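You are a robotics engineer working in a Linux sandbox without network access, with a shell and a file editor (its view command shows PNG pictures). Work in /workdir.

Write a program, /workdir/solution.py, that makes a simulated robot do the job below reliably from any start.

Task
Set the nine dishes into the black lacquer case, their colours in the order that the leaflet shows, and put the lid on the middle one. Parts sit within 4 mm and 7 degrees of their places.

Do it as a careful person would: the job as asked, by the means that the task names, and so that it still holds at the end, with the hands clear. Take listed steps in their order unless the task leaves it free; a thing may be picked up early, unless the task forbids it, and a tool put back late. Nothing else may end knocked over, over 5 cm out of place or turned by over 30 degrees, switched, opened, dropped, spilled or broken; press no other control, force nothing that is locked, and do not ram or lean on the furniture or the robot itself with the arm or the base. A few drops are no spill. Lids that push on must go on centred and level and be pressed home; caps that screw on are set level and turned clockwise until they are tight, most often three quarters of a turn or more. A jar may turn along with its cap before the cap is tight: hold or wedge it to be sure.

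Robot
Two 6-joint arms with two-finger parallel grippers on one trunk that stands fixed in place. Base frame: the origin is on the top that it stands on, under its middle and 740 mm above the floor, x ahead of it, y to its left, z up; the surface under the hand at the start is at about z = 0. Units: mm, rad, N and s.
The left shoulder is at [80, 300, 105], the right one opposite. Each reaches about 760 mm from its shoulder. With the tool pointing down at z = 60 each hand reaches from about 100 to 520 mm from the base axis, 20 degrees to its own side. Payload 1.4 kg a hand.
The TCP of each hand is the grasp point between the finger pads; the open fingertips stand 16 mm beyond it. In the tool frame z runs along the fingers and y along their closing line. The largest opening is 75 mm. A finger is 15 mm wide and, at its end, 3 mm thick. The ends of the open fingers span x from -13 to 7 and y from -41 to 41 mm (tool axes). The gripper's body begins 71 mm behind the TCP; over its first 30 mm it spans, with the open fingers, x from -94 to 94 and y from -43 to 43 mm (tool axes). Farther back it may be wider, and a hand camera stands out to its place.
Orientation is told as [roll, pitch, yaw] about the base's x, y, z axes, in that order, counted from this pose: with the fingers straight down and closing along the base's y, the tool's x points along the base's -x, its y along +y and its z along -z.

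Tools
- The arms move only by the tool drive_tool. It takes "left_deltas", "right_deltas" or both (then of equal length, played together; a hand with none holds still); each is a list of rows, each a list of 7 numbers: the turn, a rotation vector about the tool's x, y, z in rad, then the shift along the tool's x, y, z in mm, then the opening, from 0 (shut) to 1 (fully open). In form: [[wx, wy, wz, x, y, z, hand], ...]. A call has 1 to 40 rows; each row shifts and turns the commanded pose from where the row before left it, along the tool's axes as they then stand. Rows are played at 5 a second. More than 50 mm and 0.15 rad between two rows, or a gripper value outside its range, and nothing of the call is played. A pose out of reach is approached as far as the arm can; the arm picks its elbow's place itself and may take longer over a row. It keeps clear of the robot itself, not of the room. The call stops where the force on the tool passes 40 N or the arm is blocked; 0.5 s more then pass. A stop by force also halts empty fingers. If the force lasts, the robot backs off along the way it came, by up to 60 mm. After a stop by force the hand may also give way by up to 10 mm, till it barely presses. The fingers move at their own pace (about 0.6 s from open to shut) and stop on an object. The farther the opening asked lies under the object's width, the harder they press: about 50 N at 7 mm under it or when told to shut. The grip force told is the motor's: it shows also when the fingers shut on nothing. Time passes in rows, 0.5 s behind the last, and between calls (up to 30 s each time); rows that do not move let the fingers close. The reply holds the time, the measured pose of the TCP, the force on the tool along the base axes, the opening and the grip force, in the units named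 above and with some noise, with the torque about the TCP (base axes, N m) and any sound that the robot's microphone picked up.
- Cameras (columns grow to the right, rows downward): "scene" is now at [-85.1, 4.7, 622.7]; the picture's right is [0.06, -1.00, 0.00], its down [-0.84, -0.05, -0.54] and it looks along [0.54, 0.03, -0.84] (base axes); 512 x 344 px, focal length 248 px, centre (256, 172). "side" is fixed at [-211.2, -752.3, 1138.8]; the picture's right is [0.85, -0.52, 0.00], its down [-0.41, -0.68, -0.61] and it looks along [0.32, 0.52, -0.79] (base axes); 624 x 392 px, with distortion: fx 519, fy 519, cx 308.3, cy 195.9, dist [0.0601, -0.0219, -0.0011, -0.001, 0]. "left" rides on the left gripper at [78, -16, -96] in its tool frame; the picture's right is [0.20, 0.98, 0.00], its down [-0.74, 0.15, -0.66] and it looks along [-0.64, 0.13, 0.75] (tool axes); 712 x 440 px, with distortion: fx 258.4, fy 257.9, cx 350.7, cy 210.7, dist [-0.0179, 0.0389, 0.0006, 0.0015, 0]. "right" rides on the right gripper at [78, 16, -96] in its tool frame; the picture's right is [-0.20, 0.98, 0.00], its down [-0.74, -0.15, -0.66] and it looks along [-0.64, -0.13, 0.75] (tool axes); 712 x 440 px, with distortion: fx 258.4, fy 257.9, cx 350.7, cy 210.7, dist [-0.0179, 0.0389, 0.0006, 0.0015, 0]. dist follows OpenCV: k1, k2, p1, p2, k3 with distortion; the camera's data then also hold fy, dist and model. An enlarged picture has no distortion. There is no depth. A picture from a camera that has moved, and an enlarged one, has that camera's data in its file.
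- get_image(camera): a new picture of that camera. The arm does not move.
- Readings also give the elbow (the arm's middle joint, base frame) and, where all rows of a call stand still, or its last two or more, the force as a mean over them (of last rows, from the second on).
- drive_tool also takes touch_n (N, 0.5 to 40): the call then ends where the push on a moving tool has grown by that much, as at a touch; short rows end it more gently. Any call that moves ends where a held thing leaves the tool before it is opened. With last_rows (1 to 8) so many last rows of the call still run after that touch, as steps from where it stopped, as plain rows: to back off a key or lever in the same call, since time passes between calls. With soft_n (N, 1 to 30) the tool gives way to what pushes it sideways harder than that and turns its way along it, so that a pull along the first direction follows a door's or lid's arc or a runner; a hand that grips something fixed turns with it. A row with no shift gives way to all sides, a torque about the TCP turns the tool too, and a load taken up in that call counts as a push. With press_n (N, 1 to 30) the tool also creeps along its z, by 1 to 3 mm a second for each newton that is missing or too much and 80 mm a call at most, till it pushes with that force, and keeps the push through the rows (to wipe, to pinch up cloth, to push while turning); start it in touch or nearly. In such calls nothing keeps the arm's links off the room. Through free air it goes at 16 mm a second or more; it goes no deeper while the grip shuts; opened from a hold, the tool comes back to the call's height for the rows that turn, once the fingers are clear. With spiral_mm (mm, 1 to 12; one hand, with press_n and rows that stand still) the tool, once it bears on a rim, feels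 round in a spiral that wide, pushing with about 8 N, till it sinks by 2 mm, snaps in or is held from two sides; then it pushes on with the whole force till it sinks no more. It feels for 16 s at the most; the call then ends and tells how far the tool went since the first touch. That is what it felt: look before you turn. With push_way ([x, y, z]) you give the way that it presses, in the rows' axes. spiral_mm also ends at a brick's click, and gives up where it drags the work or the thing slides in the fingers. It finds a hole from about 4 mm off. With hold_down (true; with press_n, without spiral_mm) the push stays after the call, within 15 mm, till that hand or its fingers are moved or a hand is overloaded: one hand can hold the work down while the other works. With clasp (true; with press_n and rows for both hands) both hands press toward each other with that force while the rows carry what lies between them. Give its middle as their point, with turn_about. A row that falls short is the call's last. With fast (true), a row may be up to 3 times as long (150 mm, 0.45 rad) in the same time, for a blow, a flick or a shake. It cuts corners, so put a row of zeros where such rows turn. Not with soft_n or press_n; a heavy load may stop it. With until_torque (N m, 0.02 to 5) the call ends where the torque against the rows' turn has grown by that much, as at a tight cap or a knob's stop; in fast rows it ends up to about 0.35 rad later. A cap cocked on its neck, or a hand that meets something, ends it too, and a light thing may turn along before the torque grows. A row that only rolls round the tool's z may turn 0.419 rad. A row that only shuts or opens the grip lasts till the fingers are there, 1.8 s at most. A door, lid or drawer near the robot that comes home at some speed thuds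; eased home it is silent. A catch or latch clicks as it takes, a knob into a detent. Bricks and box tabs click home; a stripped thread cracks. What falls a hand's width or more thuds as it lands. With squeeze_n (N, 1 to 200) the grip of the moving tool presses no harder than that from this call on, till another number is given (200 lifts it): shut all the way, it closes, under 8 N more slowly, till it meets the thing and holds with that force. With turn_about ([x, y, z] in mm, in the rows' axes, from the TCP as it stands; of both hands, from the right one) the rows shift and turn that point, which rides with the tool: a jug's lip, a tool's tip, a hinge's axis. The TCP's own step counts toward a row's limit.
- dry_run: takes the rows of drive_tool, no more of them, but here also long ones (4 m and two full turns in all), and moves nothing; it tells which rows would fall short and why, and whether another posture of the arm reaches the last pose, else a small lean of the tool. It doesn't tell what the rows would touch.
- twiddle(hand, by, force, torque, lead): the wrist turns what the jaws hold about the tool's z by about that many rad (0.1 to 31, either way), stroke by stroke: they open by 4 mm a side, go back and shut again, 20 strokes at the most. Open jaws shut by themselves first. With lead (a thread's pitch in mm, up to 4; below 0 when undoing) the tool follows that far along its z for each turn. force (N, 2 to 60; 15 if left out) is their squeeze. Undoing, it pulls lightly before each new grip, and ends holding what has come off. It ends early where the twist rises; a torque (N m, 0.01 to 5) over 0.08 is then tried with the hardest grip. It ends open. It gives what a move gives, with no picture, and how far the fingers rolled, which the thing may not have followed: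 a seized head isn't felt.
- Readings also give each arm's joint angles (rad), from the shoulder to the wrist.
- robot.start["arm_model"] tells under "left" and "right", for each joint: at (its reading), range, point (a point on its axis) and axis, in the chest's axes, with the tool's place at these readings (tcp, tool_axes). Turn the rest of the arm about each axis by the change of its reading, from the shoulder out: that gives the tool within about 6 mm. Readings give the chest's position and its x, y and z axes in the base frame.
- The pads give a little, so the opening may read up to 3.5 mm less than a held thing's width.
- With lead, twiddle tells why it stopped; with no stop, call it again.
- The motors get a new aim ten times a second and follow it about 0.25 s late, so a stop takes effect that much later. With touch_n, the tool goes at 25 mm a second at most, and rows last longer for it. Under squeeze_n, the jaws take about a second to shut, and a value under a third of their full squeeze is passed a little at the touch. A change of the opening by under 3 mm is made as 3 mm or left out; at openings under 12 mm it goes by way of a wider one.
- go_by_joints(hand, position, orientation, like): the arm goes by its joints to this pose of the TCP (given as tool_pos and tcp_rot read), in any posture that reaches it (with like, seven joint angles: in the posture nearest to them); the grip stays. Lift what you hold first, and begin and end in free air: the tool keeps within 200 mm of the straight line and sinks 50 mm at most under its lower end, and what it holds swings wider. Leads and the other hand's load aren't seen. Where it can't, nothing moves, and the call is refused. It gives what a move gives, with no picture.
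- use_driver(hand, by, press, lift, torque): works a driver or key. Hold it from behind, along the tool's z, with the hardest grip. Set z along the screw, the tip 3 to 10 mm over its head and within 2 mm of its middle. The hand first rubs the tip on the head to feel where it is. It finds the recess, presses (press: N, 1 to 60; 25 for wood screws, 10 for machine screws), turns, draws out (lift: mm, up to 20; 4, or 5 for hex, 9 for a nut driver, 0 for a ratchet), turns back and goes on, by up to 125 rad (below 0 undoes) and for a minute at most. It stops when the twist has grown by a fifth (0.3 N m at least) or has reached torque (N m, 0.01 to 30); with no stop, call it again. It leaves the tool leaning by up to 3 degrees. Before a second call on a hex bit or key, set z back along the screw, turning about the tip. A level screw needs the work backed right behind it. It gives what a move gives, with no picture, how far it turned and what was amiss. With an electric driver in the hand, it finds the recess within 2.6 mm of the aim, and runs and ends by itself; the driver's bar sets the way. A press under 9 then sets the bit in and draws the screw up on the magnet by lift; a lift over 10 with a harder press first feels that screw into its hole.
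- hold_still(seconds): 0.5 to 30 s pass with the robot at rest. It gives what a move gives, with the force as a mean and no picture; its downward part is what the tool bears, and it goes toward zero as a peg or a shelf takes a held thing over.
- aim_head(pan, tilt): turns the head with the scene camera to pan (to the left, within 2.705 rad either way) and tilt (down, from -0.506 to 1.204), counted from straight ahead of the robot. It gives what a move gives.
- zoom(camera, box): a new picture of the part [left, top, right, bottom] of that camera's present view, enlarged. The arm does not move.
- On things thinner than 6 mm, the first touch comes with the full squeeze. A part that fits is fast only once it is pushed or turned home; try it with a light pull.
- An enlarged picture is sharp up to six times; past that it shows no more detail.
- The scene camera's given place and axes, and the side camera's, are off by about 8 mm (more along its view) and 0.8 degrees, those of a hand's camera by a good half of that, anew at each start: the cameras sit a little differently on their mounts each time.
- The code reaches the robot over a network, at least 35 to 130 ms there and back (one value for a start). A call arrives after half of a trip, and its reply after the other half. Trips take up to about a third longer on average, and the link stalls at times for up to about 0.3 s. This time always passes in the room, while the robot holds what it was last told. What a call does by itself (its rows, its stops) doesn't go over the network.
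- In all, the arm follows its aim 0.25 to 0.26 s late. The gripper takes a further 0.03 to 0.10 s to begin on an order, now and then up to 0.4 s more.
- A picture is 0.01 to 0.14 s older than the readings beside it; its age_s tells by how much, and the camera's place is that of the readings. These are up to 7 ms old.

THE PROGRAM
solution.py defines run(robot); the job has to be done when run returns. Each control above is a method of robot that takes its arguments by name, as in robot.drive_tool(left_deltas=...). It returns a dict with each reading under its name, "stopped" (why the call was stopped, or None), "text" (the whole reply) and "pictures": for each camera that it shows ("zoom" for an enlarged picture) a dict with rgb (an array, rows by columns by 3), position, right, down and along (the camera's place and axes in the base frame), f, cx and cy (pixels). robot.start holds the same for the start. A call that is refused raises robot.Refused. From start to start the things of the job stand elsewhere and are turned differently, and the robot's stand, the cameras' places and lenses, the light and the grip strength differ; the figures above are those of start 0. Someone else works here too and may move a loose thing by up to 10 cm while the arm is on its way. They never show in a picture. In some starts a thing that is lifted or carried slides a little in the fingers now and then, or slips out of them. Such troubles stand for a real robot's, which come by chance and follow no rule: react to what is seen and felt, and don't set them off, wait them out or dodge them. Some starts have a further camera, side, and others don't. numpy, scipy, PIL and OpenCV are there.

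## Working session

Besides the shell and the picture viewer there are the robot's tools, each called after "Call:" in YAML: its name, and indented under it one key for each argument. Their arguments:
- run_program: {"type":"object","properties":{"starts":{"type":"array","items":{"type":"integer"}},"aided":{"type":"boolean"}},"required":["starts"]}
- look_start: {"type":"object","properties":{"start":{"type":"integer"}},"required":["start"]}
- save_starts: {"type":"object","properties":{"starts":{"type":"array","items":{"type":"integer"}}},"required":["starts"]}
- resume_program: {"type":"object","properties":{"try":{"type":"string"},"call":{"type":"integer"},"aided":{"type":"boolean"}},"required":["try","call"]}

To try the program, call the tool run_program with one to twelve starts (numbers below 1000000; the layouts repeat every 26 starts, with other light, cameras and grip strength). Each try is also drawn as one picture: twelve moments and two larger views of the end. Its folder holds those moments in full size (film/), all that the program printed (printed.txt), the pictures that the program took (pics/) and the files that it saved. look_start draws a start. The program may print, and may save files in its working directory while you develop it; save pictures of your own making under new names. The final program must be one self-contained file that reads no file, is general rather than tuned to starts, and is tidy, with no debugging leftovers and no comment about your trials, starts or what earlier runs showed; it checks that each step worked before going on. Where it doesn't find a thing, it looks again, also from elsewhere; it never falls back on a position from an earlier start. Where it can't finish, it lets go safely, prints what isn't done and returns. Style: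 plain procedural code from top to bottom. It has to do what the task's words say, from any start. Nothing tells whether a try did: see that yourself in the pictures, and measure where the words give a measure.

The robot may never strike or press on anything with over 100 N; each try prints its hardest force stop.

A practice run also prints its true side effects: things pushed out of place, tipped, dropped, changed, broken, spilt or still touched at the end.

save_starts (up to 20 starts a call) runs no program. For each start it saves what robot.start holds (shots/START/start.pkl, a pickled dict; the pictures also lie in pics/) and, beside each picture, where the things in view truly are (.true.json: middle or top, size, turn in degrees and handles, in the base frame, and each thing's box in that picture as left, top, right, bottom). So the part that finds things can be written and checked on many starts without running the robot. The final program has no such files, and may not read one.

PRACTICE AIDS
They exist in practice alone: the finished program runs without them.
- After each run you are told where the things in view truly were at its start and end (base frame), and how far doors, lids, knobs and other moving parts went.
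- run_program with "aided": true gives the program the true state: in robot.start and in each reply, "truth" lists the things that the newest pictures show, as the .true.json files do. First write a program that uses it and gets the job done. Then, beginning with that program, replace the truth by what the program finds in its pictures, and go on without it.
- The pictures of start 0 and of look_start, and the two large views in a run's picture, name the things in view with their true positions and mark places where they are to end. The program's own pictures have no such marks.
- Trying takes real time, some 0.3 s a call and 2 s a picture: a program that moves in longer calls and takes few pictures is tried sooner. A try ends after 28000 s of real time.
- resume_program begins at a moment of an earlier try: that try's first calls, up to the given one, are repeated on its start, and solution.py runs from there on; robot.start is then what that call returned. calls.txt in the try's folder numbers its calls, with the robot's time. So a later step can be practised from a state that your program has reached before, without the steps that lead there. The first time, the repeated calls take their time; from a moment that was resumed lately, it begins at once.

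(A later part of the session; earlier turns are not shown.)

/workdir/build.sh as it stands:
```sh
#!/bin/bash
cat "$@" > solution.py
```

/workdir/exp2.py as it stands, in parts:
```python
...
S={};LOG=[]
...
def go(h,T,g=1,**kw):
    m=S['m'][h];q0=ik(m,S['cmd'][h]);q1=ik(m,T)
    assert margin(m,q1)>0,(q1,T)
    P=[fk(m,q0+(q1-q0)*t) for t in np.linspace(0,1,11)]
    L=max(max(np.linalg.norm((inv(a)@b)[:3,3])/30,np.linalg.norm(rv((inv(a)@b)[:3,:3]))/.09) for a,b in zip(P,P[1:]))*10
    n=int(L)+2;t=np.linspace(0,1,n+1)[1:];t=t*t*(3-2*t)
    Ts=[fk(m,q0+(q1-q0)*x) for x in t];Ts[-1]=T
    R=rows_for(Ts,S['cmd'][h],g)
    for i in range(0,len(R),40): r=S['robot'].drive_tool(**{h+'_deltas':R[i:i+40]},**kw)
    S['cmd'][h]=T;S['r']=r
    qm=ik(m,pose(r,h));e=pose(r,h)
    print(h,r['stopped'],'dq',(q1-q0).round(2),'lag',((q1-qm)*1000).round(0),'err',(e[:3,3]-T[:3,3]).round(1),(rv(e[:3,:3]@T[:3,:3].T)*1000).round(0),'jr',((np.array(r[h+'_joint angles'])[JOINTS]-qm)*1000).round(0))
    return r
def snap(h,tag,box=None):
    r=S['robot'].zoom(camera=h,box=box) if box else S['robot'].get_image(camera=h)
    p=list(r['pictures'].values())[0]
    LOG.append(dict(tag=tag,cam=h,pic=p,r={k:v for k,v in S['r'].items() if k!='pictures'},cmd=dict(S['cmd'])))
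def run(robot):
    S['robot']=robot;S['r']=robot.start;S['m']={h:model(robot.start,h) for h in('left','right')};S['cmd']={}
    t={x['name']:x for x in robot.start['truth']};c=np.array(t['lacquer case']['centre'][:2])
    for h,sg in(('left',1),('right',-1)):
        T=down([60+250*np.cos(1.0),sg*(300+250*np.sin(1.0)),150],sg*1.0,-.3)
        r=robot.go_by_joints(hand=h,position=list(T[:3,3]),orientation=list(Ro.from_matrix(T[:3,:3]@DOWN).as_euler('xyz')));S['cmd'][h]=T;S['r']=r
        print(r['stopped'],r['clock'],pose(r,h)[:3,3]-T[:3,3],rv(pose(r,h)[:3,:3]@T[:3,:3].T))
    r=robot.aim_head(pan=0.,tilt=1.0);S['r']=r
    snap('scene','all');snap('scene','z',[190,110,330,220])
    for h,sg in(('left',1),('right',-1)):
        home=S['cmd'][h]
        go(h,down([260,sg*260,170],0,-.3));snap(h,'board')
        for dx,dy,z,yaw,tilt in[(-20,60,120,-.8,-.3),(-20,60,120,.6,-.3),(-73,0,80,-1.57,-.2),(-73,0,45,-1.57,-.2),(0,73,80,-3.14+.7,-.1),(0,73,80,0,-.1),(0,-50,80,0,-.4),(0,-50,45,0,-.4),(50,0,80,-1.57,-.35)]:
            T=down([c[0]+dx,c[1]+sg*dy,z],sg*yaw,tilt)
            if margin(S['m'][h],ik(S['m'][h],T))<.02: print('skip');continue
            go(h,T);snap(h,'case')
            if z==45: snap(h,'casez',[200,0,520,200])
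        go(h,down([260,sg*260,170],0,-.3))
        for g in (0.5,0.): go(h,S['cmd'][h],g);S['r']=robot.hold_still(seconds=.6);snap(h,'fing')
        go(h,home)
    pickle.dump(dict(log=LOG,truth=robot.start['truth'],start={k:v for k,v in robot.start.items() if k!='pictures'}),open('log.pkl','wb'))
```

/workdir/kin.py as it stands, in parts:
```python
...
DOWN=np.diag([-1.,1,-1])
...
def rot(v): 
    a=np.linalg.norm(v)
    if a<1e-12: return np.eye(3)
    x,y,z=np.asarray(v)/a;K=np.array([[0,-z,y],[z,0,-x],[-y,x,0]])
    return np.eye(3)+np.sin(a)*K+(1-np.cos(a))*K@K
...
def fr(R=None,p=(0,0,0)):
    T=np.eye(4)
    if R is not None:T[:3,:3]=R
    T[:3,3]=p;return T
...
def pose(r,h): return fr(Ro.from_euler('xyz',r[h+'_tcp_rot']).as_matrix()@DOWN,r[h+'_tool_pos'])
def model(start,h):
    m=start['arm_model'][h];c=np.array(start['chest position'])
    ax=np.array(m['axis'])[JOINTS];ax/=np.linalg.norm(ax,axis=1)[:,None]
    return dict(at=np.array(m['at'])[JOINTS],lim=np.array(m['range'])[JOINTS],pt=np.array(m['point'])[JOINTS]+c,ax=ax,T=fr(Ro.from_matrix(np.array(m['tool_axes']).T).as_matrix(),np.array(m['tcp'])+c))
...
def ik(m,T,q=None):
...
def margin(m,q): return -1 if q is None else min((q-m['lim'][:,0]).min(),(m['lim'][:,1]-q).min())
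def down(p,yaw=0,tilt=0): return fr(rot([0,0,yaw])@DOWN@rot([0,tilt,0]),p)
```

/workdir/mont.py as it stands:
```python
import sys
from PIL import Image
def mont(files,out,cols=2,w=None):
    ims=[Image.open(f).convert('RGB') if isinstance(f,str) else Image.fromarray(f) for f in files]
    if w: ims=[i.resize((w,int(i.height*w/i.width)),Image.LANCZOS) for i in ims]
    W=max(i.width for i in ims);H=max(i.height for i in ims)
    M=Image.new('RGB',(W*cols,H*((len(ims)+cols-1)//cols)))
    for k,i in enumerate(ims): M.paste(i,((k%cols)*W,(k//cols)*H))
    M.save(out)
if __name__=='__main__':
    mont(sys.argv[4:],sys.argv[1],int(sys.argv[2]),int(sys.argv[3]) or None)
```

View /workdir/m1.png

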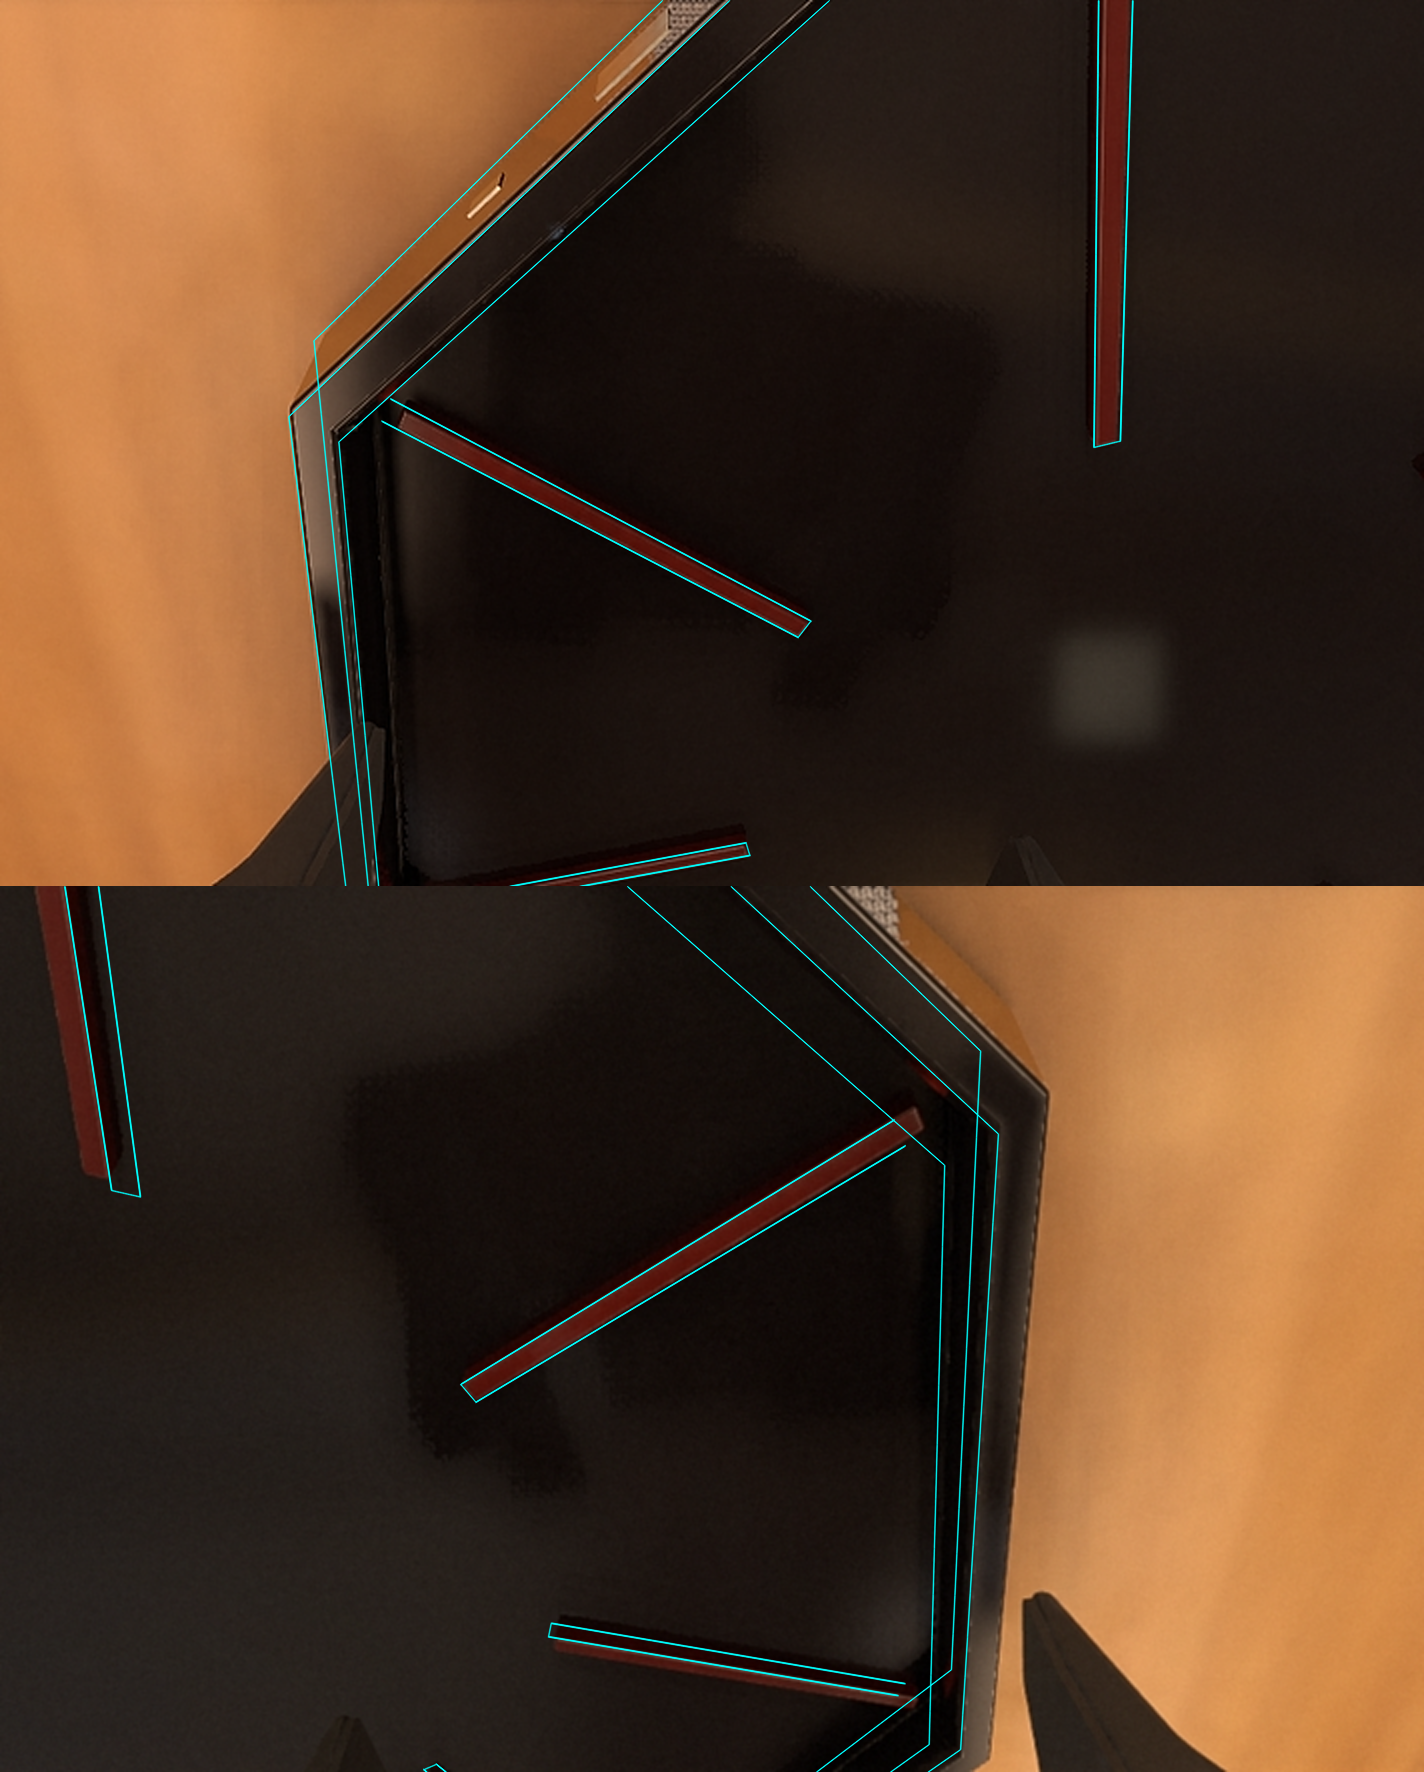

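```bash
cd /workdir; python3 - <<'E'
s=open('exp2.py').read()
i=s.index('def run(robot):')
s=s[:i].replace("    print(h,r['stopped'],'dq'","    if r['stopped']: print(h,r['stopped'],'dq'")+'''
def zoom_at(X,half,tag):
    p=S['scene'];d=np.array(X)-p['position'];z=d@p['along'];u=p['cx']+p['f']*(d@p['right'])/z;v=p['cy']+p['f']*(d@p['down'])/z;k=half*p['f']/z
    snap('scene',tag,[max(0,u-k),max(0,v-k*.67),min(512,u+k),min(344,v+k*.67)])
def run(robot):
    S['robot']=robot;S['r']=robot.start;S['m']={h:model(robot.start,h) for h in('left','right')};S['cmd']={}
    t={x['name']:x for x in robot.start['truth']}
    for h,sg in(('left',1),('right',-1)):
        a=1.9;T=down([60+200*np.cos(a),sg*(300+200*np.sin(a)),140],sg*a,-.0)
        S['cmd'][h]=pose(robot.start,h);go(h,fr(p=[0,0,20])@S['cmd'][h]@fr(rot([0,-.2,0])));go(h,T)
        r=robot.go_by_joints(hand=h,position=list(T[:3,3]),orientation=list(Ro.from_matrix(T[:3,:3]@DOWN).as_euler('xyz')));S['cmd'][h]=T;S['r']=r
    r=robot.aim_head(pan=0.,tilt=1.0);S['r']=r
    snap('scene','all');S['scene']=LOG[-1]['pic']
    t.update({x['name']:x for x in robot.get_image(camera='scene')['truth']});c=np.array(t['lacquer case']['centre'])
    zoom_at(c,150,'z');zoom_at([c[0]-15,c[1]+325,30],250,'zl');zoom_at([c[0]-15,c[1]-325,30],250,'zr')
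    for h,sg in(('left',1),('right',-1)):
        home=S['cmd'][h];snap(h,'park');snap(h,'tips',[230,120,530,300])
        for n,x in t.items():
            if ('dish' in n or 'lid' in n) and 'board' not in n and 'leaf' not in n and x['centre'][1]*sg>0:
                p=np.array(x['centre'],float);az=np.arctan2(p[1]-sg*300,p[0]-60);y=np.radians(x['yaw']);y=az+(y-az+np.pi/2)%np.pi-np.pi/2
                T=down([p[0],p[1],105],y,np.random.uniform(-.4,0))
                if margin(S['m'][h],ik(S['m'][h],T))<.02: print('skip');continue
                go(h,T);snap(h,n)
                if 'wrap' in n or 'lid' in n or 'beef' in n or 'cucu' in n: snap(h,n+' z',[220,0,520,190])
        go(h,home)
    pickle.dump(dict(log=LOG,truth=list(t.values())+[x for x in robot.start['truth'] if 'board' in x['name']],start={k:v for k,v in robot.start.items() if k!='pictures'}),open('log.pkl','wb'))
'''
open('exp3.py','w').write(s)
E
./build.sh kin.py exp3.py
```

```text
(no output)
```

Call:
run_program:
  starts: [2,6,8,18]
  aided: true

```text
start 2: the program ran to its end; ended at 74 s after 42 calls; force stops 0; side effects: none; picture: runs/007_start2/film.png
truly, at the start (base frame, mm): lacquer case middle [360.0, 23.0, 9.0], turned -93.0 degrees; carrot dish middle [268.0, -185.0, 26.0], turned -96.0 degrees; cucumber dish middle [265.0, 205.0, 26.0], turned -83.0 degrees; egg yolk dish middle [200.0, 431.0, 24.0], turned -157.0 degrees; beef dish middle [268.0, -295.0, 26.0], turned 86.0 degrees; egg white dish middle [386.0, -338.0, 26.0], turned -106.0 degrees; pepper dish middle [268.0, 315.0, 26.0], turned 94.0 degrees; mushroom dish middle [247.0, -467.0, 24.0], turned -153.0 degrees; radish dish middle [412.0, 433.0, 26.0], turned -135.0 degrees; wheat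 wrap dish middle [390.0, 281.0, 32.0], turned 141.0 degrees; inlaid lid middle [373.0, -205.0, 24.0], turned -102.0 degrees; dish board middle [315.0, 314.0, 4.0], turned -91.0 degrees; dish board middle [315.0, -295.0, 4.0], turned -90.0 degrees; nine dishes leaflet middle [599.0, 50.0, 133.0], turned -93.0 degrees
truly, at the end (base frame, mm): lacquer case middle [360.0, 23.0, 9.0], turned -93.0 degrees; carrot dish middle [268.0, -185.0, 26.0], turned -96.0 degrees; cucumber dish middle [265.0, 205.0, 26.0], turned -83.0 degrees; egg yolk dish middle [200.0, 431.0, 24.0], turned -157.0 degrees; beef dish middle [268.0, -295.0, 26.0], turned 86.0 degrees; egg white dish middle [386.0, -338.0, 26.0], turned -106.0 degrees; pepper dish middle [268.0, 315.0, 26.0], turned 94.0 degrees; mushroom dish middle [198.0, -551.0, 18.0], turned -157.0 degrees; radish dish middle [412.0, 433.0, 26.0], turned -135.0 degrees; wheat wrap dish middle [390.0, 281.0, 32.0], turned 141.0 degrees; inlaid lid middle [373.0, -205.0, 24.0], turned -102.0 degrees; dish board middle [315.0, -295.0, 4.0], turned -90.0 degrees; dish board middle [315.0, 314.0, 4.0], turned -91.0 degrees

start 6: the program ran to its end; ended at 88 s after 42 calls; force stops 0; side effects: none; picture: runs/007_start6/film.png
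truly, at the start (base frame, mm): lacquer case middle [264.0, 57.0, 9.0], turned -98.0 degrees; carrot dish middle [154.0, -144.0, 26.0], turned -121.0 degrees; cucumber dish middle [231.0, 267.0, 26.0], turned -83.0 degrees; egg yolk dish middle [270.0, 525.0, 26.0], turned 4.0 degrees; beef dish middle [224.0, -259.0, 26.0], turned 90.0 degrees; egg white dish middle [326.0, -301.0, 26.0], turned 104.0 degrees; pepper dish middle [234.0, 377.0, 26.0], turned 94.0 degrees; mushroom dish middle [227.0, -354.0, 26.0], turned -163.0 degrees; radish dish middle [334.0, 425.0, 26.0], turned 84.0 degrees; wheat wrap dish middle [336.0, 284.0, 32.0], turned -81.0 degrees; inlaid lid middle [322.0, -161.0, 24.0], turned -98.0 degrees; nine dishes leaflet middle [518.0, 172.0, 133.0], turned -93.0 degrees; dish board middle [271.0, -255.0, 4.0], turned -86.0 degrees; dish board middle [281.0, 376.0, 4.0], turned -91.0 degrees
truly, at the end (base frame, mm): lacquer case middle [264.0, 57.0, 9.0], turned -98.0 degrees; carrot dish middle [154.0, -144.0, 26.0], turned -121.0 degrees; cucumber dish middle [231.0, 267.0, 26.0], turned -83.0 degrees; egg yolk dish middle [270.0, 525.0, 26.0], turned 4.0 degrees; beef dish middle [224.0, -259.0, 26.0], turned 90.0 degrees; egg white dish middle [326.0, -301.0, 26.0], turned 104.0 degrees; pepper dish middle [234.0, 377.0, 26.0], turned 94.0 degrees; mushroom dish middle [227.0, -354.0, 26.0], turned -163.0 degrees; radish dish middle [334.0, 425.0, 26.0], turned 84.0 degrees; wheat wrap dish middle [336.0, 284.0, 32.0], turned -81.0 degrees; inlaid lid middle [322.0, -161.0, 24.0], turned -98.0 degrees; dish board middle [281.0, 376.0, 4.0], turned -91.0 degrees; dish board middle [271.0, -255.0, 4.0], turned -86.0 degrees

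start 8: the program ran to its end; ended at 96 s after 44 calls; force stops 0; side effects: none; picture: runs/007_start8/film.png
truly, at the start (base frame, mm): lacquer case middle [292.0, 21.0, 9.0], turned -89.0 degrees; carrot dish middle [187.0, -162.0, 26.0], turned 92.0 degrees; cucumber dish middle [218.0, 205.0, 26.0], turned -82.0 degrees; egg yolk dish middle [140.0, 465.0, 23.0], turned 108.0 degrees; beef dish middle [223.0, -298.0, 26.0], turned 91.0 degrees; egg white dish middle [326.0, -340.0, 26.0], turned 105.0 degrees; pepper dish middle [241.0, 325.0, 26.0], turned 168.0 degrees; mushroom dish middle [275.0, -449.0, 26.0], turned 158.0 degrees; radish dish middle [310.0, 492.0, 23.0], turned -55.0 degrees; wheat wrap dish middle [345.0, 223.0, 32.0], turned 177.0 degrees; inlaid lid middle [334.0, -212.0, 24.0], turned -75.0 degrees; dish board middle [270.0, -294.0, 4.0], turned -85.0 degrees; dish board middle [265.0, 315.0, 4.0], turned -90.0 degrees; nine dishes leaflet middle [552.0, -39.0, 133.0], turned -94.0 degrees
truly, at the end (base frame, mm): lacquer case middle [292.0, 21.0, 9.0], turned -89.0 degrees; carrot dish middle [187.0, -162.0, 26.0], turned 92.0 degrees; cucumber dish middle [218.0, 205.0, 26.0], turned -82.0 degrees; egg yolk dish middle [140.0, 465.0, 23.0], turned 108.0 degrees; beef dish middle [223.0, -298.0, 26.0], turned 91.0 degrees; egg white dish middle [326.0, -340.0, 26.0], turned 105.0 degrees; pepper dish middle [241.0, 325.0, 26.0], turned 168.0 degrees; mushroom dish middle [275.0, -449.0, 26.0], turned 158.0 degrees; radish dish middle [310.0, 492.0, 23.0], turned -55.0 degrees; wheat wrap dish middle [345.0, 223.0, 32.0], turned 177.0 degrees; inlaid lid middle [334.0, -212.0, 24.0], turned -75.0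 degrees; dish board middle [265.0, 315.0, 4.0], turned -90.0 degrees; dish board middle [270.0, -294.0, 4.0], turned -85.0 degrees

start 18: the program ran to its end; ended at 85 s after 43 calls; force stops 0; side effects: none; picture: runs/007_start18/film.png
truly, at the start (base frame, mm): lacquer case middle [330.0, 68.0, 9.0], turned -93.0 degrees; carrot dish middle [242.0, -108.0, 26.0], turned 97.0 degrees; cucumber dish middle [271.0, 257.0, 26.0], turned -83.0 degrees; egg yolk dish middle [257.0, 539.0, 24.0], turned 23.0 degrees; beef dish middle [268.0, -245.0, 26.0], turned 86.0 degrees; egg white dish middle [367.0, -295.0, 26.0], turned 100.0 degrees; pepper dish middle [265.0, 400.0, 26.0], turned 130.0 degrees; mushroom dish middle [353.0, -418.0, 23.0], turned -179.0 degrees; radish dish middle [430.0, 422.0, 25.0], turned 48.0 degrees; wheat wrap dish middle [374.0, 292.0, 32.0], turned 76.0 degrees; inlaid lid middle [373.0, -155.0, 24.0], turned -102.0 degrees; dish board middle [315.0, -245.0, 4.0], turned -90.0 degrees; dish board middle [319.0, 366.0, 4.0], turned -91.0 degrees; nine dishes leaflet middle [577.0, 110.0, 133.0], turned -92.0 degrees
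truly, at the end (base frame, mm): lacquer case middle [330.0, 68.0, 9.0], turned -93.0 degrees; carrot dish middle [242.0, -108.0, 26.0], turned 97.0 degrees; cucumber dish middle [271.0, 257.0, 26.0], turned -83.0 degrees; egg yolk dish middle [257.0, 539.0, 24.0], turned 23.0 degrees; beef dish middle [268.0, -245.0, 26.0], turned 86.0 degrees; egg white dish middle [367.0, -295.0, 26.0], turned 100.0 degrees; pepper dish middle [265.0, 400.0, 26.0], turned 130.0 degrees; mushroom dish middle [353.0, -418.0, 23.0], turned -179.0 degrees; radish dish middle [430.0, 422.0, 25.0], turned 48.0 degrees; wheat wrap dish middle [374.0, 292.0, 32.0], turned 76.0 degrees; inlaid lid middle [373.0, -155.0, 24.0], turned -102.0 degrees; dish board middle [319.0, 366.0, 4.0], turned -91.0 degrees; dish board middle [315.0, -245.0, 4.0], turned -90.0 degrees
```

```bash
cd /workdir; d=runs/007_start8;  python3 mont.py m1.png 4 480 $(ls $d/pics/*.png | tail -n +6 | head -24)
```

```text
(no output)
```

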